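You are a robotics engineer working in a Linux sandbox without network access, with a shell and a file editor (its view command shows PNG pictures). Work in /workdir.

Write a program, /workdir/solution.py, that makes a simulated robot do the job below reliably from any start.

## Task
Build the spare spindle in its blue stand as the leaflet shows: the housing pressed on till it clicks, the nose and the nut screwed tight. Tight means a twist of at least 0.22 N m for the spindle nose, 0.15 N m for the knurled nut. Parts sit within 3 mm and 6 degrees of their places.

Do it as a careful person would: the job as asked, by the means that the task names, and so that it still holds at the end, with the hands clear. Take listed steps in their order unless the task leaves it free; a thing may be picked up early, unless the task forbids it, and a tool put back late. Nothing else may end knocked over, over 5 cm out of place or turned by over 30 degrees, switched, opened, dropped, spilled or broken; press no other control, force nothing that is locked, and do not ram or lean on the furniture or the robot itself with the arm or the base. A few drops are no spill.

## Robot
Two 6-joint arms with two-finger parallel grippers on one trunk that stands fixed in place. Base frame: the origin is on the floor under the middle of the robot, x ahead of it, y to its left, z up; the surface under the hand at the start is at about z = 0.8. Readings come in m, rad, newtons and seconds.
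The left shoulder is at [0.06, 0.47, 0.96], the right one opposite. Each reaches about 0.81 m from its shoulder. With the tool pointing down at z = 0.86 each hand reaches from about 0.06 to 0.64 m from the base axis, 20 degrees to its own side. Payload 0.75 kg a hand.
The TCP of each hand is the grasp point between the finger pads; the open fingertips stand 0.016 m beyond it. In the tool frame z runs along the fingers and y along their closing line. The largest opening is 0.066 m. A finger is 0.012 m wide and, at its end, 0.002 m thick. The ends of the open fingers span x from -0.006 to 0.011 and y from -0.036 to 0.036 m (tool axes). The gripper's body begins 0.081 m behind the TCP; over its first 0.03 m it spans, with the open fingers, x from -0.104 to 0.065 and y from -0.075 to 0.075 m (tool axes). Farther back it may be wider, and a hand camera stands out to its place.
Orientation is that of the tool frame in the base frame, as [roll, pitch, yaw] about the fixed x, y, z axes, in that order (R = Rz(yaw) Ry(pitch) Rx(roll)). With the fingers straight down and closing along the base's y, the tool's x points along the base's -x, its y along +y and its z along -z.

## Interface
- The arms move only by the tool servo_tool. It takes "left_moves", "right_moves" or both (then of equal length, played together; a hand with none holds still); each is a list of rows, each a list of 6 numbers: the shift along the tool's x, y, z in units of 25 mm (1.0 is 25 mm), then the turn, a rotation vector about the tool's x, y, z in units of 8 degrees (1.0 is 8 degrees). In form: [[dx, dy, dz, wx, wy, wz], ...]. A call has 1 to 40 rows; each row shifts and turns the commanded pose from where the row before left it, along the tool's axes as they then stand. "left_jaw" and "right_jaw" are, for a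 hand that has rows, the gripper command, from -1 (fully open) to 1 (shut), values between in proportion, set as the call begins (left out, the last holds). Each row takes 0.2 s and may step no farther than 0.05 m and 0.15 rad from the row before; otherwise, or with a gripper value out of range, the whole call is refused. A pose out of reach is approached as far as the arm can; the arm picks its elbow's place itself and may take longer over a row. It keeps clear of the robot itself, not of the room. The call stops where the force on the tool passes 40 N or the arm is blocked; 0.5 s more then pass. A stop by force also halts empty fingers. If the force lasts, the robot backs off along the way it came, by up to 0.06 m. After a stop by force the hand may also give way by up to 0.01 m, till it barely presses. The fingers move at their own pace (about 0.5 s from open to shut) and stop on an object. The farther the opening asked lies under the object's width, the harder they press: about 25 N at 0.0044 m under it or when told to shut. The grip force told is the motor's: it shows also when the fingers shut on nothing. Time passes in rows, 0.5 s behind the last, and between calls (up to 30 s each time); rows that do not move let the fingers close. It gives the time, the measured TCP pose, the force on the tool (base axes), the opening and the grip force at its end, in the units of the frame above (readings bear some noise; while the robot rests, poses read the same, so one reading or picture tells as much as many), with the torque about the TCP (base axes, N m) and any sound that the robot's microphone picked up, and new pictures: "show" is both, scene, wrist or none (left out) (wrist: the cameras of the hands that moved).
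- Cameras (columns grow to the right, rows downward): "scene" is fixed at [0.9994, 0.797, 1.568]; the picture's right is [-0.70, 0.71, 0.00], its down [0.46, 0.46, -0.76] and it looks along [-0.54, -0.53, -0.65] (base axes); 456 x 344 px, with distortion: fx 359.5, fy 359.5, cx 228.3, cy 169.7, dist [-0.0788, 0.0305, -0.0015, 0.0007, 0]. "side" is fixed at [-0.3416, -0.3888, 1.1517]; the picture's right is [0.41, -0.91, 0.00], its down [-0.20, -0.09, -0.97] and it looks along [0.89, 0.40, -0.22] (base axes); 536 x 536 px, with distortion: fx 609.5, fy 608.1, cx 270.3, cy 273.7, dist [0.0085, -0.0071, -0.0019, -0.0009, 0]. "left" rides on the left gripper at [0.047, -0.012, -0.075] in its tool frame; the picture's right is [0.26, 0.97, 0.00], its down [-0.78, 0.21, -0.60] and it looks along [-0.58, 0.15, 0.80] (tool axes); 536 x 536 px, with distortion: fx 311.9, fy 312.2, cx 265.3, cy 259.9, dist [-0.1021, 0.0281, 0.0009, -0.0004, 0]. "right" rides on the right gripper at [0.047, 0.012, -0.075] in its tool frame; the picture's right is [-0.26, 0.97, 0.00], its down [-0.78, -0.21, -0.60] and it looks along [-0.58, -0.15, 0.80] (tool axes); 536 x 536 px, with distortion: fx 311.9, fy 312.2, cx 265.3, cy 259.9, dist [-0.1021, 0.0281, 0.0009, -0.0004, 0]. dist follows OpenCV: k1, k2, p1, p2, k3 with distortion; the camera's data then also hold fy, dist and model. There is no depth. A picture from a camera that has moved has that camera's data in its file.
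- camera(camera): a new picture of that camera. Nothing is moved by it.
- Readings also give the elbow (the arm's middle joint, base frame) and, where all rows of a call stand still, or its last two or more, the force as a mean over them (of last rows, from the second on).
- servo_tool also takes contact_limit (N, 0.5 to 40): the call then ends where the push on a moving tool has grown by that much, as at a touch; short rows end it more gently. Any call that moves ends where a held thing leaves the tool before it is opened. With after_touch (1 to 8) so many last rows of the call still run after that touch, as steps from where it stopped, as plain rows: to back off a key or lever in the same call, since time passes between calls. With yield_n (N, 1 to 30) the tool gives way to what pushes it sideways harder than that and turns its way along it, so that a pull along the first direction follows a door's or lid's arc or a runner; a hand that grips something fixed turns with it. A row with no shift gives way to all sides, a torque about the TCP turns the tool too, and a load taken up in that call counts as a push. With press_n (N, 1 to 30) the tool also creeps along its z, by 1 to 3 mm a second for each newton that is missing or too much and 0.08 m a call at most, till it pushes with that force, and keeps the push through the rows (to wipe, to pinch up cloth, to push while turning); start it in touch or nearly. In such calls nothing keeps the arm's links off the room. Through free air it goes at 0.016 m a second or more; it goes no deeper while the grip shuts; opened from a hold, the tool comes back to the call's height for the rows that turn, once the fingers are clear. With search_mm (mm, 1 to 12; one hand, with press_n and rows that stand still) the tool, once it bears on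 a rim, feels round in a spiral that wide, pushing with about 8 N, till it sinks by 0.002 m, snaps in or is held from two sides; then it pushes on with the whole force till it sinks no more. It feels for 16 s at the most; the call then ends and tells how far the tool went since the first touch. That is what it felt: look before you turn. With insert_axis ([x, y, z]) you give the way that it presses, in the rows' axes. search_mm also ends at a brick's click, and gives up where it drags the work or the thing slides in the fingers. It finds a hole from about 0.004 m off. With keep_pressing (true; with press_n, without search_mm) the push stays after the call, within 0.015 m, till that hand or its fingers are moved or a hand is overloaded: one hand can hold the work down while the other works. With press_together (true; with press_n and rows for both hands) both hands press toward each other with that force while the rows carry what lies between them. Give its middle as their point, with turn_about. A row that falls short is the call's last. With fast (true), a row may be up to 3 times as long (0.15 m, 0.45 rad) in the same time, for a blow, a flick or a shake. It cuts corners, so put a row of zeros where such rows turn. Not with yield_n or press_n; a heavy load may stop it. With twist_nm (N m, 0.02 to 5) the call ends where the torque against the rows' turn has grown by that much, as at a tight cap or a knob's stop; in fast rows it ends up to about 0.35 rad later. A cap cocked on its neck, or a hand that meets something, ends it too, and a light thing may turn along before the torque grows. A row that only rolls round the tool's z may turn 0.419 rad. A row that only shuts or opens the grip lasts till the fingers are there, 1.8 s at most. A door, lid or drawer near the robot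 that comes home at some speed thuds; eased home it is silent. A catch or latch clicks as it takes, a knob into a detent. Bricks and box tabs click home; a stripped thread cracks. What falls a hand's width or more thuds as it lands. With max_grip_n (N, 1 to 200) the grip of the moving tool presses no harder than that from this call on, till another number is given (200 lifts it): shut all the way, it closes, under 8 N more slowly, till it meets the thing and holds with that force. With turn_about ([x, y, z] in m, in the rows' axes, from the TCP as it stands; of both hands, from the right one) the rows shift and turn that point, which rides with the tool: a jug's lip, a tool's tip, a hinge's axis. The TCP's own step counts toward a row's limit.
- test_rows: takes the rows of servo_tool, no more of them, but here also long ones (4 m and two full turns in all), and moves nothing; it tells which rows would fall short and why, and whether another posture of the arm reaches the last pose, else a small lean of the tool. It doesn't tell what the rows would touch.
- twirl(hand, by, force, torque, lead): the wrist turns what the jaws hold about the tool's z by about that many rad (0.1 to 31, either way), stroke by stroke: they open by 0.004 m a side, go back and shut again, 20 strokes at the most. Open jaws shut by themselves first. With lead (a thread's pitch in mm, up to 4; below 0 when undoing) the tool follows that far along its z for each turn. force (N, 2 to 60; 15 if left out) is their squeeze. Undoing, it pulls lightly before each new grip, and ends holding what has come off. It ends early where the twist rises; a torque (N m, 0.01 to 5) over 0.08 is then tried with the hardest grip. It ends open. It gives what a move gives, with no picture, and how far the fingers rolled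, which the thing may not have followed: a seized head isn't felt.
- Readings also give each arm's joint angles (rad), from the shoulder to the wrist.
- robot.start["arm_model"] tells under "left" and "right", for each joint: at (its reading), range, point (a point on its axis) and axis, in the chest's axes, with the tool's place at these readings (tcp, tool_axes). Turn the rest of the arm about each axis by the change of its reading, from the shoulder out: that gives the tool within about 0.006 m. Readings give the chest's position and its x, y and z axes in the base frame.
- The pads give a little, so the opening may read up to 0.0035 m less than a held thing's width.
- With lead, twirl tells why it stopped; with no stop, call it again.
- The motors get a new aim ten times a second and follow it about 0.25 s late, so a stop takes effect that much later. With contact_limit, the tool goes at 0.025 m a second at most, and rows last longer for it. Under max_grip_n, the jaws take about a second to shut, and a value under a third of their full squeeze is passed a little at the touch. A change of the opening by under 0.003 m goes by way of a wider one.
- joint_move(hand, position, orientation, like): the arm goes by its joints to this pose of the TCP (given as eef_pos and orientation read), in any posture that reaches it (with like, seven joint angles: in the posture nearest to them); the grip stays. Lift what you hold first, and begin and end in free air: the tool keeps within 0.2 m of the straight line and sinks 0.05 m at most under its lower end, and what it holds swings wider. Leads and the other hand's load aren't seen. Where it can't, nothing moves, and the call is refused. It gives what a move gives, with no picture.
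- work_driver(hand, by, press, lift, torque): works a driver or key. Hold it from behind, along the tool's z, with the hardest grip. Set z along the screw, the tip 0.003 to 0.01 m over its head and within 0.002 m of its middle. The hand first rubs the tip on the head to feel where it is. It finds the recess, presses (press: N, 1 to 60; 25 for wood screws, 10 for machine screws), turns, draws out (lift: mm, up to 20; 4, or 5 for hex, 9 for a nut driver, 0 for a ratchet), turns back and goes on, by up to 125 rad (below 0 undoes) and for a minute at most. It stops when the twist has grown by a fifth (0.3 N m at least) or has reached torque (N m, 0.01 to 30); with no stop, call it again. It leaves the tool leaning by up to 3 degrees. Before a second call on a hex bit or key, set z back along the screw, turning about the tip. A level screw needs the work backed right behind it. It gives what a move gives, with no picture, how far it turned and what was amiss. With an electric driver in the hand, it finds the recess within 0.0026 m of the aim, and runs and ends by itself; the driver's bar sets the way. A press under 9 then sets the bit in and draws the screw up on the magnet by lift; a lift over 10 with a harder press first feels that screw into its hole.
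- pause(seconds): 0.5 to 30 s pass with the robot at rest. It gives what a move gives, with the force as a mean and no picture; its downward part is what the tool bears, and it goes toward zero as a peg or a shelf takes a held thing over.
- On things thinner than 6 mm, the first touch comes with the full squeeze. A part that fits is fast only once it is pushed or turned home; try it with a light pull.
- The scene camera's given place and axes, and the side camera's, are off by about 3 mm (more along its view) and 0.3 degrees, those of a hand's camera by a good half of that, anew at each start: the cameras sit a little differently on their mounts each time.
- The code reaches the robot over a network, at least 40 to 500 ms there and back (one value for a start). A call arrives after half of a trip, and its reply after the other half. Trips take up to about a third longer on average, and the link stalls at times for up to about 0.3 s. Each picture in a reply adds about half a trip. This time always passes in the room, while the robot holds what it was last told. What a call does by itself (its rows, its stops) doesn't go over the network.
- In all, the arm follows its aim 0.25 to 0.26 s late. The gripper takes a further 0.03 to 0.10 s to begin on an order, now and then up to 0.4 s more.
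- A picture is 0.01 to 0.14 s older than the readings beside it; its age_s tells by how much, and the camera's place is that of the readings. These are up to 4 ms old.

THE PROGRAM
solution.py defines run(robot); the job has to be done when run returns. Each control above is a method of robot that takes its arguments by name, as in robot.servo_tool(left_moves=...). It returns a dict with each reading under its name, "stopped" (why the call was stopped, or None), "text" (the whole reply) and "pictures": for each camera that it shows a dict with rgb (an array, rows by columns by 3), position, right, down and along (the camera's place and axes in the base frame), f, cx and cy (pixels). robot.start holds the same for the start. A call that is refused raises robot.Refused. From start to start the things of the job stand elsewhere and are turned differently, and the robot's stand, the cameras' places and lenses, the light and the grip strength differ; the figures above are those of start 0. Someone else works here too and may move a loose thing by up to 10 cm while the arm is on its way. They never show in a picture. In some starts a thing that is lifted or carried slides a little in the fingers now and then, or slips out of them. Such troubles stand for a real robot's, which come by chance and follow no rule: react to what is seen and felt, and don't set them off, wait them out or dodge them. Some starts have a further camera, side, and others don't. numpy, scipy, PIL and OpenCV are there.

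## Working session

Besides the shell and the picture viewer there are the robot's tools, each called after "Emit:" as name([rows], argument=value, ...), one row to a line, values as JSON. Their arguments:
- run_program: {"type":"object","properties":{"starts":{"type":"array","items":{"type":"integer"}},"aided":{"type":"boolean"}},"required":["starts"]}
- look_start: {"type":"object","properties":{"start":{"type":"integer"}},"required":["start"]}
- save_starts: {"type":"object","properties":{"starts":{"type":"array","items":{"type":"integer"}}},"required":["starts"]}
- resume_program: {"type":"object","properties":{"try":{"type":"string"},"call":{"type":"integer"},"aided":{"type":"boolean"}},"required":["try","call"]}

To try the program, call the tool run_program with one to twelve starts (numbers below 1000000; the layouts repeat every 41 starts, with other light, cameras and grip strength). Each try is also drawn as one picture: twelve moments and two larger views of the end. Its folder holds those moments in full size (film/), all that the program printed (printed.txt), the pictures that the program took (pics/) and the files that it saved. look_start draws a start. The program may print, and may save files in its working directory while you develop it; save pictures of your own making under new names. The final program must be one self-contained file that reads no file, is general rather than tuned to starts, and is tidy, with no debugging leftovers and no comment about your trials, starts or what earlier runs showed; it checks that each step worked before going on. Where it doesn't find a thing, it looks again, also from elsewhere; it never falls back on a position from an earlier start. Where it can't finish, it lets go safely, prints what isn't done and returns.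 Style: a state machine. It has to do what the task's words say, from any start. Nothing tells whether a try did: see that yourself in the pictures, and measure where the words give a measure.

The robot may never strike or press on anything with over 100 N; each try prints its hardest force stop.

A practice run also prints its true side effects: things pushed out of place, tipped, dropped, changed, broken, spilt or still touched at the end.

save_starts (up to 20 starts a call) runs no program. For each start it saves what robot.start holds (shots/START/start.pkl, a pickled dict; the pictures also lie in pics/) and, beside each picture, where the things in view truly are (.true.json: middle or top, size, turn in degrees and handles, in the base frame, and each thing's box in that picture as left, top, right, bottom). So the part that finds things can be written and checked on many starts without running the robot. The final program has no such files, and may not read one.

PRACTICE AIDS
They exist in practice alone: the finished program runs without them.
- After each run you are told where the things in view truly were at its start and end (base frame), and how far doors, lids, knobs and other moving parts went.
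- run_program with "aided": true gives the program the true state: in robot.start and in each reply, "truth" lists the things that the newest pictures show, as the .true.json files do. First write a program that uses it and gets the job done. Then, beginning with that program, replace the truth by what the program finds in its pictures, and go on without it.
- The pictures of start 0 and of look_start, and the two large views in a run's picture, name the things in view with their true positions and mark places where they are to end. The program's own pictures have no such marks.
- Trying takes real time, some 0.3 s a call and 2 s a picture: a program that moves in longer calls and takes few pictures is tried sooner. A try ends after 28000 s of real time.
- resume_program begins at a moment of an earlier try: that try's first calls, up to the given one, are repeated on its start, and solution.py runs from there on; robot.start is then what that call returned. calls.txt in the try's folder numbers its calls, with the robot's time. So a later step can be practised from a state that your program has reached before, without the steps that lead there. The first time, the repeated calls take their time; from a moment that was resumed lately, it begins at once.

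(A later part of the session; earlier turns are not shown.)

```bash
cd /workdir; cat src/90_job.py
```

```text
# ---------------------------------------------------------------- the job

State = enum.Enum("State", "WAKE LOCATE SURVEY SEARCH INSPECT PLAN GRIP LIFT ALIGN INSERT RELEASE CHECK SCREW "
                           "SET_DOWN RECOVER FINISH GIVE_UP DONE")
# How often a state may be entered for one part.
VISITS = collections.defaultdict(lambda: 12, {State.LOCATE: 3, State.SURVEY: 6, State.SCREW: 4, State.SET_DOWN: 4})


class Job:
    """The state machine. Each state has a method of its name, which does the step, checks it and names the next state."""

    def __init__(self, robot):
        self.cell = Cell(robot)
        self.to_do = list(self.cell.parts.values())
        self.visits = collections.Counter()
        self.overviews, self.views, self.eyes = [], [], []
        self.chosen = self.last_seen = None
        self.tight = False

    @property
    def part(self):
        return self.to_do[0]

    @property
    def arm(self):
        return self.chosen.arm

    @property
    def detour(self):
        """The cost of setting the part down to take it anew."""
        return 4 + 6 * self.visits[State.SET_DOWN]

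    def step(self, state):
        self.visits[state] += 1
        note("state", state.name)
        if self.visits[state] > VISITS[state]:
            return State.DONE if state is State.GIVE_UP else State.GIVE_UP
        if self.to_do and self.part.pose is not None:
            self.last_seen = self.part.middle
        try:
            return getattr(self, state.name.lower())()
        except (Trouble, self.cell.robot.Refused) as trouble:
            print(f"{state.name}: {trouble}")
            return state if state is State.GIVE_UP else State.RECOVER

    def wake(self):
        start = self.cell.robot.start
        pictures = start["pictures"]
        self.overviews = [View(pictures["scene"], camera_pose(pictures["scene"]))]
        for arm in self.cell.arms:
            arm.find_mount(pictures[arm.side], start)
            self.overviews.append(arm.view(pictures[arm.side]))
        self.cell.fold()
        return State.LOCATE

    def locate(self):
        """Finds the board roughly: with all cameras, and if that led nowhere with the fixed one or the hands' alone."""
        origin = find_board([self.overviews, self.overviews[:1], self.overviews[1:]][self.visits[State.LOCATE] - 1])
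        for arm in self.cell.arms:
            arm.base = frame(None, -origin)
            arm.forget()
        for part in self.to_do:
            part.pose = part.holders[0] if part.holders else None
        return State.SURVEY

    def survey(self):
        """Looks over the whole bench for the loose parts, and again from other places while some are missing."""
        cell, rounds = self.cell, self.visits[State.SURVEY]
        self.views += sweep(cell, stray=rounds > 1)
        if not all(arm.calibrated for arm in cell.arms):
            return State.SURVEY if self.views else State.LOCATE
        spot(cell, self.views, self.to_do)
        missing = [part for part in self.to_do if part.pose is None]
        if missing and rounds % 2:
            return State.SURVEY
        self.views = []
        return State.CHECK if self.part in missing and self.chosen else State.PLAN

    def search(self):
        """Looks for a part that is not where it was."""
        spot(self.cell, look_around(self.cell, self.last_seen * (1, 1, 0), 0.27), [self.part], 1.0)
        return State.SURVEY if self.part.pose is None else State.PLAN

    def inspect(self):
        """Takes a close look at a part whose stance is not sure."""
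        spot(self.cell, look_around(self.cell, self.part.middle, 0.19), [self.part], 1.0)
        self.part.sure = self.part.pose is not None
        return State.PLAN if self.part.sure else State.SEARCH

    def plan(self):
        part = self.part
        if part.pose is None:
            return State.SURVEY
        if not part.sure:
            return State.INSPECT
        self.chosen = plan_grip(self.cell, part, self.detour)
        if self.chosen is None:
            part.sure = False
            raise Trouble(f"there is no way to grip the {part.name}")
        return State.GRIP

    def grip(self):
        cell, part = self.cell, self.part
        cell.park(cell.other(self.arm))
        self.eyes = [self.arm]
        if not take(cell, self.chosen):
            part.pose = None
            raise Trouble(f"the {part.name} is not where it was")
        return State.INSERT if on_spindle(part) and self.visits[State.INSERT] < 3 else State.LIFT

    def lift(self):
        cell, part = self.cell, self.part
        if on_spindle(part):
            draw_off(cell, self.arm)
        else:
            rise(cell, self.arm, 45 * MM + 20 * MM * bool(part.holders))
        examine(cell, [self.arm], part, spread(1.5 * MM, 3 * DEG))
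        return State.ALIGN

    def align(self):
        """Brings the part over its seat, under the eye of the other hand."""
        cell, arm, part = self.cell, self.arm, self.part
        turn = onto_spindle(cell, arm, part, arm.in_hand, self.detour)[1]
        if turn is None or self.visits[State.ALIGN] % 5 == 0:
            return State.SET_DOWN
        tool = frame(about_z(turn), centre_line(cell, part, part.entry)) @ inverse(arm.in_hand)
        way = arm.slant(arm.joints_for(tool), 0.35)
        cell.park(cell.other(arm))
        cell.come_down(arm, shifted(tool, -way * 26 * MM))
        self.watch(part.entry + 5 * MM)
        if not examine(cell, self.eyes, part, spread(1.5 * MM, 2 * DEG), guide_of(cell, part)):
            return State.ALIGN
        if astray(cell, part, way, 8 * MM, 5 * DEG):
            return State.ALIGN
        return State.INSERT if glide_in(cell, arm, self.eyes, way) else State.LIFT

    def watch(self, height):
        other = self.cell.other(self.arm)
        self.eyes = [self.arm] + [other] * go_to_vantage(self.cell, other, UP * height, 25 * DEG, 0.18)

    def insert(self):
        cell, arm, part = self.cell, self.arm, self.part
        cell.sounds = ""
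        for press in (6, 10, 16, None):
            lower(cell, arm)
            seen = examine(cell, self.eyes, part, spread(1.5 * MM, 2 * DEG))
            if part.place[2] < part.landing + 3.5 * MM and (part.name != "motor housing" or press_till_click(cell, arm)):
                return State.RELEASE
            if press is None or seen and astray(cell, part, -UP, 4 * MM, 6 * DEG):
                return State.LIFT
            feel_in(cell, arm, press)

    def release(self):
        let_go(self.cell, self.arm, self.part.width + 16 * MM)
        return State.CHECK

    def check(self):
        """Makes sure that the part sits where it should."""
        cell, part = self.cell, self.part
        height = part.seat if self.tight else part.landing
        if part.pose is None:
            self.eyes = [arm for arm in cell.arms if go_to_vantage(cell, arm, UP * height + part.shape.middle, 30 * DEG, 0.2)]
        if not find_on_spindle(cell, self.eyes, part, height):
            return State.CHECK if self.visits[State.CHECK] == 1 else State.SEARCH
        if part.place[2] > height + 2.5 * MM or astray(cell, part, -UP, 3 * MM, 5 * DEG):
            part.sure = True
            return State.SCREW if self.tight else State.PLAN
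        part.pose, part.seated = frame(None, np.append(part.place[:2], height)), True
        if part.name in THREADS and not self.tight:
            return State.SCREW
        print(f"The {part.name} is in place.")
        self.to_do.pop(0)
        self.visits.clear()
        self.chosen, self.tight = None, False
        return State.PLAN if self.to_do else State.FINISH

    def screw(self):
        screwing = Screwing(self.cell, self.part)
        try:
            screwing.steady()
            screwing.reach()
            twist = screwing.turn()
        finally:
            screwing.leave()
        print(f"The {self.part.name} took a twist of {twist:.2f} N m.")
        self.tight, self.eyes = twist > screwing.twist, self.cell.arms
        return State.CHECK if self.tight else State.SCREW

    def set_down(self):
        """Puts the part back on the bench, to take it anew."""
        self.cell.park(self.cell.other(self.arm))
        put_down(self.cell, self.arm)
        self.part.sure = False
        return State.PLAN

    def recover(self):
        """Gets the hands clear after a mishap, and goes on from what is known of the part."""
        cell = self.cell
        for arm in cell.arms:
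            cell.relax(arm)
            if not arm.held and (arm.jaw == 0 or arm.tool[2, 3] < 0.1):
                cell.set_jaw(arm, min(max(arm.jaw, arm.opening + 12 * MM), FULL_OPENING), max_grip_n=200)
                rise(cell, arm, 50 * MM)
        if any(arm.held for arm in cell.arms):
            return State.LIFT
        if not self.to_do:
            return State.FINISH
        if not all(arm.calibrated for arm in cell.arms):
            return State.LOCATE
        if self.part.seated:
            return State.SCREW
        if self.part.pose is None and self.last_seen is not None:
            self.last_seen = cell.lost_at if cell.lost_at is not None else self.last_seen
            cell.lost_at = None
            return State.CHECK if np.hypot(*self.last_seen[:2]) < 40 * MM else State.SEARCH
        return State.PLAN

    def finish(self):
        for arm in self.cell.arms:
            self.cell.park(arm)
        return State.DONE

    def give_up(self):
        for arm in self.cell.arms:
            if arm.held:
                put_down(self.cell, arm)
            self.cell.park(arm)
        return State.DONE


def run(robot):
    job, state = Job(robot), State.WAKE
    while state is not State.DONE:
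        state = job.step(state)
    print("Not done: " + ", ".join(part.name for part in job.to_do) + "." if job.to_do else "The spindle is built.")
```

```bash
cd /workdir; cat src/50_arm.py
```

```text
# ---------------------------------------------------------------- arms

UPPER_ARM, FOREARM, HAND, BEND = 0.30594, 0.3, 0.1997, 0.1974
LOWEST = np.array([-3.0, -1.75, 0.1, -2.9, 0.2, -2.9])
HIGHEST = np.array([3.0, 1.17, 3.0, 2.9, 2.1, 2.9])
SLACK = np.array([2.5, 8.0, 7.0, 2.0, 4.0, 1.5]) * 1e-3    # half of each joint's dead band, rad
SAG = np.array([0.0, -8.0, -7.5, 0.0, -2.0, 0.0]) * 1e-3   # command less reading in the middle of that band
STIFFNESS = np.array([43.0, 265.0, 227.0, 10.4, 37.0, 10.4])  # N m per rad
FULL_OPENING = 0.066
PINCH = np.array([4.0, 0, 15.0]) * MM                       # where the fingertips bear on a part

# One finger, in the tool frame less half the opening: its tip and its root, and the edges that its camera sees well.
FINGER = [[(x, y, 15.9) for x in (-1.6, 8.4) for y in (0, 1.6)] + [(x, y, -37) for x in (-20, 19) for y in (5, 24.5)],
          [(x, y, z) for y in (5.5, 27) for x, z in
           ((19, -37), (26, -44), (28, -51), (25, -58), (19, -81), (-21, -81), (-25.5, -52), (-20, -37))]]
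FINGER_EDGES = np.array([[(-3.02, 0.22, 11.45), (-23.67, 5.90, -46.53)], [(-0.96, -0.17, 15.64), (7.31, 0.08, 16.36)],
                         [(0.81, 2.00, -5.16), (-15.66, 6.43, -52.02)], [(2.49, 1.92, -4.32), (9.50, 5.25, -39.49)],
                         [(9.28, 2.34, 11.82), (14.92, 14.76, -16.41)]]) * MM
FINGER_HULLS = [(side, Hull(np.array(corners) * (1, side, 1))) for corners in FINGER for side in (-1, 1)]
PALM_HULLS = [box((-104, -20), (-24, 24), (-130, -81)), box((-34, 30), (-75, 75), (-112, -81)),
              box((25, 65), (-35, 35), (-112, -70)), box((-45, 45), (-45, 45), (-235, -112))]


def hand_hulls(tool, opening):
    return ([Thing("finger", hull, shifted(tool, tool[:3, 1] * side * opening / 2)) for side, hull in FINGER_HULLS]
            + [Thing("palm", hull, tool) for hull in PALM_HULLS])


class FingerEdges:
    """The edges of both open fingers, as a shape."""
    middle = np.zeros(3)

    def __init__(self, opening):
        t = np.linspace(0, 1, 25)[:, None, None]
        start, end = FINGER_EDGES[:, 0], FINGER_EDGES[:, 1]
        points = (start + t * (end - start)).reshape(-1, 3) + (0, opening / 2, 0)
        tangents = np.tile(unit(end - start), (len(t), 1))
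        self.points, self.tangents = (np.vstack([v, v * (1, -1, 1)]) for v in (points, tangents))

    def edges(self, eye, step):
        return self.points, self.tangents, 0 * self.points, np.zeros(len(self.points), int)

    def hides(self, points, eye):
        return np.zeros(len(points), bool)


class Arm:
    """One arm: its readings, its command, and a Kalman filter on how the true pose differs from the read one.

    The filter's states are offsets of the six joints, sag of three of them, a shift and a tilt of the shoulder, an
    offset of the tool, and a rest that holds only near the present posture.
    """
    REST = np.repeat([0.7 * MM, 0.15 * DEG], 3)
    PRIOR = np.concatenate([np.array([1.5, 1, 1, 3, 3, 3]) * DEG, np.full(3, 1 * DEG), np.array([20, 20, 10]) * MM,
                            np.full(2, 0.3 * DEG), np.repeat([1 * MM, 0.2 * DEG], 3), REST])

    def __init__(self, side, reply):
        self.side, self.sign = side, 1 if side == "left" else -1
        self.shoulder = np.array([0.06, 0.47 * self.sign, 0.96])
        self.base = frame()
        self.forget()
        self.read(reply)
        self.edges = np.array([SAG - SLACK, SAG + SLACK])
        self.aim = self.forward(self.q + self.band(self.q).mean(0))
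        self.jaw = FULL_OPENING
        self.held = self.in_hand = None
        self.mount = None
        self.parked = np.array([-1.15 * self.sign, -0.8, 2.25, 0, 1.1, 0])

    def forget(self):
        self.errors, self.doubt = np.zeros(len(self.PRIOR)), np.diag(self.PRIOR ** 2)
        self.seen_at, self.calibrated = None, False

    # kinematics as the motors tell it, in the robot's frame

    def links(self, q):
        """The tool's pose, and each joint's axis with a point on it."""
        waist = about_z(q[0])
        fore = waist @ about_y(q[1] + q[2])
        rolled = fore @ about_z(q[3])
        tool = rolled @ about_y(q[4]) @ about_z(q[5])
        elbow = self.shoulder + UPPER_ARM * (waist @ about_y(q[1] + BEND))[:, 2]
        wrist = elbow + FOREARM * fore[:, 2]
        axes = np.array([UP, waist[:, 1], waist[:, 1], fore[:, 2], rolled[:, 1], tool[:, 2]])
        return frame(tool, wrist + HAND * tool[:, 2]), axes, np.array([self.shoulder] * 2 + [elbow] + [wrist] * 3)

    def forward(self, q):
        return self.links(q)[0]

    def jacobian(self, q, point=np.zeros(3)):
        """Twist of a point of the tool for each joint's turn."""
        tool, axes, pivots = self.links(q)
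        return np.hstack([cross(axes, apply(tool, point) - pivots), axes]).T

    def backward(self, tool):
        """Joints for a pose, with the elbow up and the wrist bent forward; None if it is out of reach."""
        x, y, z = wrist = tool[:3, 3] - HAND * tool[:3, 2] - self.shoulder
        bend = (wrist @ wrist - UPPER_ARM ** 2 - FOREARM ** 2) / (2 * UPPER_ARM * FOREARM)
        if abs(bend) > 1:
            return None
        waist, elbow = np.arctan2(y, x), np.arccos(bend)
        lift = np.arctan2(np.hypot(x, y), z) - np.arctan2(FOREARM * np.sin(elbow), UPPER_ARM + FOREARM * bend)
        hand = (about_z(waist) @ about_y(lift + elbow)).T @ tool[:3, :3]
        return np.array([waist, lift - BEND, elbow + BEND, np.arctan2(hand[1, 2], hand[0, 2]),
                         np.arccos(np.clip(hand[2, 2], -1, 1)), np.arctan2(hand[2, 1], -hand[2, 0])])

    def nearest(self, tool, q, damping=0.003):
        """Joints for a pose, found by small steps from q."""
        for _ in range(6):
            jacobian, miss = self.jacobian(q), twist_between(self.forward(q), tool)
            q = q + np.linalg.solve(jacobian.T @ jacobian + damping ** 2 * np.eye(6), jacobian.T @ miss)
        return q

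    def read(self, reply):
        def value(name):
            return np.array(reply[f"{self.side}_{name}"], float)
        joints = value("joint angles")[[0, 1, 3, 4, 5, 6]] * np.array([-self.sign, 1, 1, -self.sign, 1, -self.sign])
        pose = frame(Rotation.from_euler("xyz", value("orientation")).as_matrix(), value("eef_pos"))
        self.q = self.nearest(pose, joints, 0.02)
        self.unexplained = inverse(self.forward(self.q)) @ pose
        self.opening = float(value("gripper_width"))
        self.force, self.torque = value("force"), value("torque")

    # the true pose, in the board's frame

    def tool_at(self, q, errors=None):
        e = self.errors if errors is None else errors
        upper, fore, hand = np.sin(q[1] + BEND), np.sin(q[1] + q[2]), np.sin(q[1] + q[2] + q[4] * np.cos(q[3]))
        sag = np.array([0, e[6] * (0.55 * upper + 0.35 * fore + 0.1 * hand), e[7] * (0.78 * fore + 0.22 * hand),
                        0, e[8] * hand, 0])
        tool = turned_about(self.forward(q + e[:6] + sag), self.shoulder, rotation([e[12], e[13], 0]))
        return moved(self.base @ shifted(tool, e[9:12]) @ moved(frame(), e[14:20]), e[20:])

    @property
    def tool(self):
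        return self.tool_at(self.q) @ self.unexplained

    def joints_for(self, tool, near=None):
        """The readings at which the tool truly has that pose; None if it is out of reach."""
        q = self.backward(inverse(self.base) @ tool) if near is None else near
        for _ in range(3 if near is None else 4):
            if q is None:
                return None
            wanted = self.forward(q) @ inverse(self.tool_at(q)) @ tool
            q = self.backward(wanted) if near is None else self.nearest(wanted, q)
        return q

    def heading(self, point):
        """The bearing of a point from the shoulder."""
        x, y, _ = point - apply(self.base, self.shoulder)
        return np.arctan2(y, x)

    def strain(self, q):
        """How awkward a posture is; infinite if the arm cannot take it."""
        if q is None or (q < LOWEST).any() or (q > HIGHEST).any() or q[2] < 0.52:
            return np.inf
        return (min((q[3] / 0.9) ** 2, 1 + abs(q[3]) / 2) + (q[5] / 2.5) ** 2 + (max(0.85 - q[2], 0) / 0.3) ** 2
                + (max(0.42 - q[4], 0) / 0.12) ** 2)

    def spheres(self, q):
        """Spheres (x, y, z, radius) around the forearm and the hand."""
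        tool, _, pivots = self.links(q)
        forearm = pivots[2] + np.linspace(0, 1, 6)[:, None] * (pivots[3] - pivots[2])
        hand = np.array([(0, 0, -150, 50), (0, 45, -100, 40), (0, -45, -100, 40), (35, 0, -95, 38), (-68, 0, -100, 42)]
                        + [(0, side * (self.opening / MM / 2 + y), z, r) for side in (-1, 1)
                           for y, z, r in ((15, -50, 30), (10, -18, 20), (3, 6, 12))]) * MM
        points = apply(self.base, np.vstack([forearm, apply(tool, hand[:, :3])]) + self.errors[9:12])
        return np.column_stack([points, np.concatenate([np.full(6, 0.045), hand[:, 3]])])

    def cloud(self, q, opening):
        """Points (x, y, z, radius) of the forearm and the hand."""
        points = np.vstack([apply(hull.pose, hull.shape.wires) for hull in hand_hulls(self.tool_at(q), opening)])
        return np.vstack([self.spheres(q)[:6], np.column_stack([points, np.full(len(points), 4 * MM)])])

    def camera(self):
        """The camera's pose, and its change with each state of the filter."""
        if self.seen_at is not None:
            keep = np.exp(-np.abs(self.q - self.seen_at).sum() / 1.0 - 0.02)
            scale = np.concatenate([np.ones(20), np.full(6, keep)])
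            self.errors = self.errors * scale
            self.doubt = self.doubt * np.outer(scale, scale) + np.diag((1 - scale ** 2) * self.PRIOR ** 2)
        self.seen_at = self.q
        mount = self.unexplained @ self.mount
        pose = self.tool_at(self.q) @ mount
        slopes = [twist_between(pose, self.tool_at(self.q, self.errors + step) @ mount) / 1e-6
                  for step in np.eye(len(self.errors)) * 1e-6]
        return pose, np.array(slopes).T

    def view(self, picture):
        pose, slopes = self.camera()
        view = View(picture, pose, slopes @ self.doubt @ slopes.T)
        for hull in hand_hulls(self.tool, self.opening)[:4]:
            corners = hull.shape.corners
            t = np.linspace(0, 1, 7)[:, None, None, None]
            points = apply(hull.pose, (corners[:, None] * t + corners * (1 - t)).reshape(-1, 3))
            points = points[(points - view.eye) @ view.pose[:3, 2] > 8 * MM]
            cv2.fillConvexPoly(view.mask, cv2.convexHull(np.round(view.project(points)).astype(np.int32)), 1)
        view.mask = cv2.dilate(view.mask, cv2.getStructuringElement(cv2.MORPH_ELLIPSE, (9, 9)))
        view.slopes = slopes
        return view

    def learn(self, view):
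        """Takes a view's fitted camera pose into the filter."""
        slopes = view.slopes
        before = slopes @ self.doubt @ slopes.T
        gain = self.doubt @ slopes.T @ np.linalg.inv(before)
        self.doubt = self.doubt - gain @ (before - view.doubt) @ gain.T
        for _ in range(3):
            pose = self.tool_at(self.q) @ self.unexplained @ self.mount
            self.errors = self.errors + gain @ twist_between(pose, view.pose)

    def find_mount(self, picture, reply):
        """Finds how the camera sits on the hand from the edges of the open fingers."""
        read = frame(Rotation.from_euler("xyz", reply[f"{self.side}_orientation"]).as_matrix(),
                     reply[f"{self.side}_eef_pos"])
        view = View(picture, inverse(read) @ camera_pose(picture), spread(1.5 * MM, 0.2 * DEG))
        fit([view], [Thing("fingers", FingerEdges(self.opening), frame())], [[]], (6, 4, 3, 2, 1.3, 0.9, 0.7))
        self.mount = view.pose

    # commands

    def band(self, q):
        """Command less reading of each joint while it turns back and forth. The shoulder's band grows with the reach."""
        reach = max(0, 0.55 * np.sin(q[1] + BEND) + 0.4 * np.sin(q[1] + q[2]))
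        return self.edges - np.outer([43e-3, 7e-3], [0, reach, 0, 0, 0, 0])

    def lag(self):
        return self.nearest(self.aim, self.q, 0.02) - self.q

    def learn_band(self, before):
        """A joint that has just moved freely stands at an edge of its dead band, which shows where that edge lies."""
        motion, (low, high) = self.q - before, self.lag() - self.band(self.q)
        back, forth = (0.9 * np.clip(sense * motion / 3e-3 - 0.7, 0, 1) for sense in (-1, 1))
        low, high = np.where(low < 0, 0.7 + back / 4, back) * low, np.where(high > 0, 0.7 + forth / 4, forth) * high
        width = np.clip(self.edges[1] - self.edges[0] + 0.3 * (high - low), 1.2 * SLACK, 3.5 * SLACK)
        self.edges = np.where(abs(low) > abs(high), self.edges[0] + low + np.outer([0, 1], width),
                              self.edges[1] + high - np.outer([1, 0], width))

    def rows(self, path, pace, push):
        """Rows along a path of joints. Each joint's command leads by its dead band, and by what makes the push.

        The pace is a share of the longest plain row. From 1 on each point of the path is one row; over 1 a fast one.
        """
        low, high = self.band(self.q)
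        rows, last, within = [], self.q, np.clip((self.lag() - low) / (high - low), 0, 1)
        for goal in path:
            jacobian, (low, high) = self.jacobian(last), self.band(goal)
            within = np.clip(within + (goal - last) / 4e-3, 0, 1)
            lead = low + within * (high - low) + jacobian.T @ push / STIFFNESS
            travel = np.abs(jacobian * (goal - last))
            length = max(np.linalg.norm(travel[:3].sum(1)) / 0.05, np.linalg.norm(travel[3:].sum(1)) / 0.17)
            count = int(length / pace) if pace < 1 else 0
            for share in np.linspace(0, 1, count + 2)[0 if count else 1:]:
                rows += self.rows_to(self.forward(last + share * (goal - last) + lead), pace=max(1, pace))
            last = goal
        return rows

    def rows_to(self, aim, step=0.047, pace=1):
        twist = twist_between(self.aim, aim)
        count = 1 + int(max(np.linalg.norm(twist[:3]) / step, np.linalg.norm(twist[3:]) / 0.148) / pace)
        rows = []
        for _ in range(count):
            local = twist.reshape(2, 3) @ self.aim[:3, :3] / count
            rows.append([float(v) for v in (local / [[0.025], [8 * DEG]]).ravel()])
            self.aim = moved(self.aim, twist / count)
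        return rows

    def nudged(self, point, shift, turn):
        """The command that shifts a point of the tool so far, though some joints may stay within their dead bands."""
        low, high = self.band(self.q)
        lag, jacobian = np.clip(self.lag(), low, high), self.jacobian(self.q)
        joints = np.linalg.solve(jacobian.T @ jacobian + 1e-4 * np.eye(6), jacobian.T)
        here = apply(self.tool_at(self.q), point)
        lever = np.array([apply(self.tool_at(self.q + step), point) - here for step in np.eye(6) * 1e-6]).T / 1e-6
        command = np.concatenate([shift, turn]).reshape(2, 3) @ self.base[:3, :3]
        for _ in range(200):
            lead = lag + joints @ command.ravel()
            command[0] += 0.4 * (shift - lever @ (lead - np.clip(lead, low, high))) @ self.base[:3, :3]
        return moved(self.aim, command.ravel())

    def slant(self, q, aside):
        """A steep way down, per unit of height, along which neither the shoulder nor the elbow has to turn back."""
        _, axes, pivots = self.links(q)
        shoulder, elbow = cross(axes[1], pivots[3] - pivots[1:3])
        way = 0.5 * shoulder / -shoulder[2] + 0.5 * elbow / -elbow[2] + UP
        return self.base[:3, :3] @ (way / max(1, np.linalg.norm(way) / 0.3) - UP + aside * axes[1])


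def camera_pose(picture):
    axes = np.column_stack([picture["right"], picture["down"], picture["along"]])
    return frame(Rotation.from_matrix(axes).as_matrix(), picture["position"])
```

```bash
cd /workdir; cat src/60_cell.py src/30_kit.py
```

```text
# ---------------------------------------------------------------- the robot at the bench

class Trouble(Exception):
    """A step did not work."""


class Cell:
    """Both arms and what is known of the things around them."""

    def __init__(self, robot):
        self.robot = robot
        self.arms = [Arm(side, robot.start) for side in ("left", "right")]
        self.fixtures = fixtures()
        self.parts = {name: Part(name) for name in PROFILES}
        self.furniture = furniture()
        self.dice = np.random.default_rng(0)
        self.sounds, self.lost_at = "", None

    def other(self, arm):
        return self.arms[arm is self.arms[0]]

    def known_parts(self):
        return [part for part in self.parts.values() if part.pose is not None]

    def spindle(self):
        return [part for part in self.parts.values() if part.seated]

    # calls

    def take(self, reply):
        self.sounds += str(reply.get("heard") or "")
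        for arm in self.arms:
            arm.read(reply)
            if arm.held:
                arm.held.pose = arm.tool @ arm.in_hand
        return reply

    def servo(self, rows, **options):
        """Plays rows for one or both arms, with the jaws as last wished."""
        length = max(len(r) for r in rows.values())
        rows = {arm: r + [[0.0] * 6] * (length - len(r)) for arm, r in rows.items()}
        jaws = {f"{arm.side}_jaw": float(np.clip(1 - 2 * arm.jaw / FULL_OPENING, -1, 1)) for arm in rows}
        for first in range(0, length, 40):
            moves = {f"{arm.side}_moves": r[first:first + 40] for arm, r in rows.items()}
            reply = self.take(self.robot.servo_tool(**moves, **jaws, **options))
            if reply["stopped"]:
                for arm in rows:
                    arm.aim = arm.forward(arm.q + arm.band(arm.q).mean(0))
                break
        for arm in self.arms:
            if arm.held and arm.opening < arm.held.width - min(6 * MM, 0.6 * arm.held.width):
                part, arm.held = arm.held, None
                self.lost_at, part.pose = part.middle, None
                raise Trouble(f"the {part.name} slipped out of the {arm.side} hand")
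        return reply

    def follow(self, paths, pace=0.8, push=(0, 0, 0, 0, 0, 0), free=True, wait=0, **options):
        """Moves arms along paths of joints. `push` is the force and torque that the tool should bring to bear."""
        rows = {arm: [[0.0] * 6] * wait + arm.rows(path, pace, (np.reshape(push, (2, 3)) @ arm.base[:3, :3]).ravel())
                for arm, path in paths.items()}
        before = {arm: ([arm.q] + list(path))[-2] for arm, path in paths.items()}
        reply = self.servo(rows, **options, **({"fast": True} if pace > 1 else {}))
        if free and not reply["stopped"]:
            for arm in paths:
                arm.learn_band(before[arm])
        return reply

    def line(self, arm, goal, step=10 * MM):
        """Joints along the straight line from the tool's pose to the goal."""
        start = arm.tool
        twist = twist_between(start, goal)
        count = 1 + int(max(np.linalg.norm(twist[:3]) / step, np.linalg.norm(twist[3:]) / 0.2))
        path = [arm.q]
        for share in np.arange(1, count + 1) / count:
            path.append(arm.joints_for(moved(start, twist * share) @ inverse(arm.unexplained), path[-1]))
        return path[1:]

    def slide(self, arm, goal, **options):
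        return self.follow({arm: self.line(arm, goal)}, **options)

    def nudge(self, arm, point, to, turn=(0, 0, 0), free=True, **options):
        """Moves a point of the tool to a place nearby."""
        before, aim = arm.q, arm.nudged(point, to - apply(arm.tool, point), turn)
        reply = self.servo({arm: arm.rows_to(aim, 5 * MM)}, **options)
        if free:
            arm.learn_band(before)
        return reply

    def ease(self, arm, by):
        return self.servo({arm: arm.rows_to(shifted(arm.aim, by @ arm.base[:3, :3]), 5 * MM)})

    def relax(self, arm, **options):
        """Sets the command to the middle of the dead bands, where the arm neither presses nor creeps."""
        return self.servo({arm: arm.rows_to(arm.forward(arm.q + arm.band(arm.q).mean(0)))}, **options)

    def come_down(self, arm, tool):
        """Travels to a pose by way of a point above it, so that the joints arrive turning as they do on the way down."""
        goal = arm.joints_for(tool)
        self.travel(arm, goal if goal is None else goal - np.array([0, 0.06, 0.03, 0, -0.09, 0]))
        self.drive(arm, [goal], pace=0.3)

    def set_jaw(self, arm, opening, rows=3, **options):
        arm.jaw = opening
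        return self.servo({arm: [[0.0] * 6] * rows}, **options)

    # looking

    def pictures(self, *arms):
        return self.servo({arm: [[0.0] * 6] for arm in arms}, show="wrist")["pictures"]

    def views(self, *arms):
        pictures = self.pictures(*arms)
        return {arm: arm.view(pictures[arm.side]) for arm in arms}

    def hiders(self, arm):
        other = self.other(arm)
        return [BOARD] + self.fixtures[3:] + self.known_parts() + hand_hulls(other.tool, other.opening)

    def measure(self, views, things=(), widths=(3, 2, 1.3, 0.9, 0.7)):
        """Fits the cameras to the fixtures, and those of the things that are in doubt to the pictures."""
        support = fit(list(views.values()), self.fixtures + list(things), [self.hiders(arm) for arm in views], widths)
        for arm, view in views.items():
            counts, shares = np.array([value for (seen, _), value in support.items() if seen is view]).T
            view.agreement = counts @ shares / (counts.sum() + 10)
            if view.agreement > 0.33:
                arm.learn(view)
        for arm in self.arms:
            if arm.held in things:
                arm.in_hand = inverse(arm.tool) @ arm.held.pose
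        note("measure", views, things, support)
        return support

    def calibrate(self, views, things=()):
        for arm, view in views.items():
            unsure = np.sqrt(np.diag(view.doubt)[3:].max())
            if unsure > 0.4 * DEG:
                span = min(9 * DEG, 3 * unsure)
                turn_onto_edges(view, self.fixtures + list(things), arm.tool[:3, 3], span, span / 8)
        return self.measure(views, things, (7, 5, 4, 3, 2, 1.3, 0.9, 0.7))

    # keeping clear

    def cloud(self, arm, leaving_out=(), other_at=None):
        """Points (x, y, z, radius) of all that the arm has to keep clear of, with the other arm as it is or at a posture."""
        other = self.other(arm)
        things = [t for t in self.fixtures[3:] + self.known_parts() if t is not arm.held and t not in leaving_out]
        points = np.vstack([apply(thing.pose, thing.shape.cloud) for thing in things])
        return np.vstack([np.column_stack([points, np.zeros(len(points))]),
                          other.cloud(other.q if other_at is None else other_at, other.opening)])

    def clearance(self, arm, q, cloud, opening=None, carrying=True):
        """How far the hand, the forearm and what is held keep from the cloud, the board and the table."""
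        tool = arm.tool_at(q)
        near = cloud[np.linalg.norm(cloud[:, :3] - apply(tool, UP * -0.08), axis=1) - cloud[:, 3] < 0.2]
        gaps = [0.05]
        for hull in hand_hulls(tool, opening or max(arm.opening, arm.jaw)):
            margin = 0 if hull.name == "finger" else 3 * MM
            gaps.append(height_over_bench(apply(hull.pose, hull.shape.corners)) - margin)
            if len(near):
                gaps.append((hull.shape.distance(apply(inverse(hull.pose), near[:, :3])) - near[:, 3]).min() - margin)
        if carrying and arm.held:
            shape, pose = arm.held.shape, tool @ arm.in_hand
            gaps.append(height_over_bench(apply(pose, shape.cloud)))
            if len(near):
                local = apply(inverse(pose), near[:, :3]) - shape.middle
                gap = np.maximum(np.hypot(local[:, 0], local[:, 1]) - shape.radius, abs(local[:, 2]) - shape.middle[2])
                gaps.append((gap - near[:, 3]).min())
        high = cloud[cloud[:, 2] + cloud[:, 3] > 0.05]
        spheres = arm.spheres(q)
        forearm = spheres[:6]
        gaps += [(hull.distance(spheres[:, :3]) - spheres[:, 3]).min() for hull in self.furniture]
        gaps.append((np.linalg.norm(high[:, None, :3] - forearm[:, :3], axis=2) - high[:, 3:] - forearm[:, 3]).min())
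        return min(gaps)

    def route(self, arm, goal, margin):
        """The shortest clear path of joints to the goal, through a growing net of postures; None if there is none."""
        cloud, ends = self.cloud(arm), np.array([arm.q, goal])
        gaps, heights = np.array([(self.clearance(arm, q, cloud), arm.tool_at(q)[2, 3]) for q in ends]).T
        lengths = np.array([0.55, 0.55, 0.45, 0.15, 0.2, 0.08])

        def clear(q):
            away = np.linalg.norm((q - ends) * lengths, axis=1)
            return (arm.tool_at(q)[2, 3] > min(0.11, *(heights - 5 * MM + 0.2 * away))
                    and self.clearance(arm, q, cloud) > min(margin, *(gaps - MM + margin * away / 0.1)))

        def passable(a, b):
            count = int(np.abs(b - a) @ lengths / 0.02) + 1
            return all(clear(a + (b - a) * k / count) for k in sorted(range(1, count), key=lambda k: -(k & -k)))

        nodes, verdicts = [*ends, arm.parked], {}
        fresh = [end + by * np.array([0, -1, 0.15, 0, 0.85 * np.cos(end[3]), 0]) for end in ends for by in (0.12, 0.3, 0.6)]
        fresh += [np.array([waist, -0.5, 1.6, *end[3:]]) for end in ends if abs(end[3]) > 1 for waist in (end[0], arm.parked[0])]
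        fresh += [arm.nearest(pose, end, 0.05) for end in ends for by in (0.04, 0.1)
                  for pose in (backed_off(arm.forward(end), by), shifted(arm.forward(end), UP * by))]
        for _ in range(3):
            nodes += [q for q in np.clip(fresh, LOWEST, HIGHEST) if clear(q)]
            while True:
                costs = cdist(nodes * lengths, nodes * lengths) + 0.05
                for pair, verdict in verdicts.items():
                    costs[pair] = costs[pair] * verdict
                before, way = dijkstra(costs, indices=0, return_predecessors=True)[1], [1]
                while way[0] > 0:
                    way.insert(0, before[way[0]])
                if way[0] < 0:
                    break
                for a, b in zip(way, way[1:]):
                    if (a, b) not in verdicts:
                        verdicts[a, b] = verdicts[b, a] = passable(nodes[a], nodes[b])
                    if not verdicts[a, b]:
                        break
                else:
                    return [nodes[k] for k in way[1:]]
            fresh = [end + self.dice.normal(0, 0.06 / lengths) - (0, 0.1, 0, 0, 0, 0) for end in ends for _ in range(8)]
        return None

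    def way_to(self, arm, goal):
        return self.route(arm, goal, 18 * MM) or self.route(arm, goal, 11 * MM) or self.route(arm, goal, 6 * MM)

    def drive(self, arm, path, pace=0.8):
        reply = self.follow({arm: [q for corner in path[:-1] for q in (corner, corner)] + path[-1:]}, pace)
        if reply["stopped"]:
            raise Trouble(f"the {arm.side} arm was stopped: {reply['stopped']}")

    def travel(self, arm, goal):
        path = None if goal is None else self.way_to(arm, goal)
        if not path:
            raise Trouble(f"the {arm.side} arm has no clear way")
        self.drive(arm, path)

    def park(self, arm):
        if np.abs(arm.q - arm.parked).max() > 0.1:
            self.travel(arm, arm.parked)

    def fold(self):
        """Parks both arms before anything is known: each hand is drawn in to its shoulder before the waist turns."""
        tucked = [-1.0, 2.55, 0, 1.15, 0]
        reply = self.follow({arm: [np.array([waist, *tucked]) for waist in np.repeat([arm.q[0], arm.parked[0]], 2)]
                             + [arm.parked] for arm in self.arms})
        if reply["stopped"]:
            raise Trouble(f"the arms were stopped: {reply['stopped']}")


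def height_over_bench(points):
    outside = np.maximum(abs(points[:, 0] - 5 * MM) - 130 * MM, abs(points[:, 1]) - 280 * MM)
    return np.minimum(np.maximum(points[:, 2], outside), points[:, 2] - TABLE).min()


def leaning(point, heading, lean, pose=None):
    """The tool with its fingertips on a point of a pose's frame, leaning from that frame's axis, the camera low."""
    turn = about_z(heading) @ about_y(np.pi - lean)
    tool = frame(turn, point - turn @ PINCH)
    return tool if pose is None else pose @ tool
# ---------------------------------------------------------------- the kit

MAT_LEVEL = 0.81    # over the floor, roughly
TABLE, TABLE_EDGE = -10 * MM, -168 * MM
MAT_COLOUR = np.array([0.88, 1.0, 1.14])
STAND_TOP = 33 * MM
BOARD = Thing("board", box((-125, 135), (-280, 280), (-10, -2)), frame())

PROFILES = {
    "rear cover": [(5.1, 0), (25, 0), (26, 0.9), (26, 19), (21.8, 19), (21.8, 24.8), (20.6, 26), (14.2, 26), (13.2, 24.9),
                   (13.2, 20), (5.1, 20)],
    "small bearing": [(5.3, 0), (7.2, 0), (10.9, 0), (12.7, 0), (12.7, 12), (10.9, 12), (7.2, 12), (5.3, 12)],
    "rotor": [(0, 0), (4.8, 0), (4.8, 28), (7.7, 28), (7.7, 33), (14.5, 33), (14.5, 39.3), (14.5, 71.4), (14.5, 77.7),
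              (12.3, 80), (9.9, 80), (9.9, 88), (7.2, 88), (7.2, 146.3), (7.2, 154.8), (5.3, 156), (5.3, 140), (0, 140)],
    "motor housing": [(22, 0), (26.1, 0), (26.1, 10.2), (26.1, 26.2), (26.1, 65), (23.8, 65), (23.8, 73.8), (23, 75),
                      (20.3, 75), (20.3, 60), (16, 60), (16, 10), (22, 10)],
    "cooling fan": [(8, 0), (19, 0), (19, 10), (17.4, 10), (10.6, 10), (8.3, 10)],
    "large bearing": [(8, 0), (9.7, 0), (14, 0), (15.7, 0), (15.7, 13), (14, 13), (9.7, 13), (8, 13)],
    "spindle nose": [(24.5, 0), (27.6, 0), (27.6, 18.9), (20.1, 36), (8, 36), (8, 32), (24.5, 14)],
    "dust ring": [(7.7, 0), (14.1, 0), (14.1, 9), (8.5, 9), (7.7, 7.9)],
    "brass collet": [(3.2, 0), (3.9, 0), (5.2, 9.7), (5.9, 9.7), (5.9, 18), (3.9, 18), (3.2, 17)],
    "long trimming burr": [(0, 0), (2.3, 0), (2.8, 0.8), (2.8, 28.5), (4, 28.5), (4, 31.4), (3.4, 31.4), (3.4, 50), (0, 50)],
    "knurled nut": [(7.7, 0), (12.6, 0), (12.6, 18), (10.3, 22.6), (4.5, 22.6), (4.5, 18.5), (7.7, 18.5)],
}

# name: height of the grip on the part, height of its foot when it first meets its seat, and when it is home
PLACES = {
    "rear cover": (13, 33, 25),
    "small bearing": (9.5, 51, 45),
    "rotor": (66, 57, 29),
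    "motor housing": (50, 185, 45),
    "cooling fan": (6, 185, 117),
    "large bearing": (8, 185, 127),
    "spindle nose": (11, 185, 110),
    "dust ring": (5.5, 185, 146),
    "brass collet": (15, 185, 175),
    "long trimming burr": (41, 193, 175),
    "knurled nut": (11, 225, 174),
}

# name: colour, the faces of the profile that have it (all, if none are named), and the height at which it shows best
PAINTS = {
    "rear cover": ("dark", (), 14),
    "small bearing": ("red", (1, 5), 12),
    "rotor": ("dark", (6,), 10),
    "motor housing": ("blue", (2,), 14),
    "cooling fan": ("yellow", (), 7),
    "large bearing": ("blue", (1, 5), 13),
    "spindle nose": ("dark", (), 17),
    "dust ring": ("red", (), 6),
    "brass collet": ("yellow", (), 9),
    "long trimming burr": ("dark", (), 3),
    "knurled nut": ("dark", (), 11),
}
HOLDERS = {"rotor": [(80, 225, 2)], "long trimming burr": [(90, -220, 0), (20, -220, 0)]}
GUIDES = {"rear cover": None, "small bearing": "rear cover", "rotor": "small bearing", "long trimming burr": "brass collet"}
TWO_FACED = ("small bearing", "cooling fan", "large bearing", "dust ring")

# name: what is held against it and at what height, the thread's turns, the twist that is asked, and the grip for it
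THREADS = {"spindle nose": ("motor housing", 80 * MM, 3.5, 0.22, 16), "knurled nut": ("rotor", 165.5 * MM, 4.2, 0.15, 200)}
THREAD_LENGTH = 4 * MM


class Part(Thing):
    def __init__(self, name):
        super().__init__(name, Lathe(PROFILES[name]))
        self.grip, self.entry, self.seat = np.array(PLACES[name]) * MM
        self.width = 2 * self.shape.radius_at(self.grip)
        self.colour, faces, level = PAINTS[name]
        self.painted, self.paint_level = faces or range(len(self.shape.start)), level * MM
        self.landing = self.seat + THREAD_LENGTH * (name in THREADS)
        self.holders = [frame(None, np.array(place) * MM) for place in HOLDERS.get(name, ())]
        self.sure = self.seated = False


def over_board(x, y, beyond):
    return (abs(x - 5 * MM) < 130 * MM + beyond) & (abs(y) < 280 * MM + beyond)


def fixtures():
    """What is fixed to the board."""
    def at(x, y):
        return frame(None, (x * MM, y * MM, 0))
    return [Thing("board", Block(260, 560, -10, -0.5, 0.1), at(5, 0)),
            Thing("mat", Block(254, 554, -1, 0, 0.1), at(5, 0)),
            Thing("label", Block(13, 130, -1, 0.2, 0.1), at(-113, 0)),
            Thing("stand", Stand(), at(0, 0)),
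            Thing("rotor block", Block(47, 47, 0, 30, 4.6), at(80, 225)),
            Thing("burr block", Block(103.5, 35, 0, 12, 4.7), at(55, -220))]


def furniture():
    """What stands around the board."""
    shelf = [(x, y, z) for x in (-120, 215) for y, z in ((-365, 365), (-365, 325), (-520, 225), (-520, 400))]
    easel = [(x, y, z) for y in (300, 770) for x, z in ((-110, -10), (10, 265), (40, 265), (130, -10))]
    return [Hull(shelf), Hull(easel), box((-175, 700), (-700, -490), (-10, 600)),
            box((170, 400), (-105, -70), (85, 135)), box((270, 400), (-125, -50), (-10, 135)),
            box((320, 650), (-300, 200), (-10, 280)), box((245, 345), (180, 600), (-10, 100)),
            box((-900, -180), (-900, 900), (-100, 25))]
```

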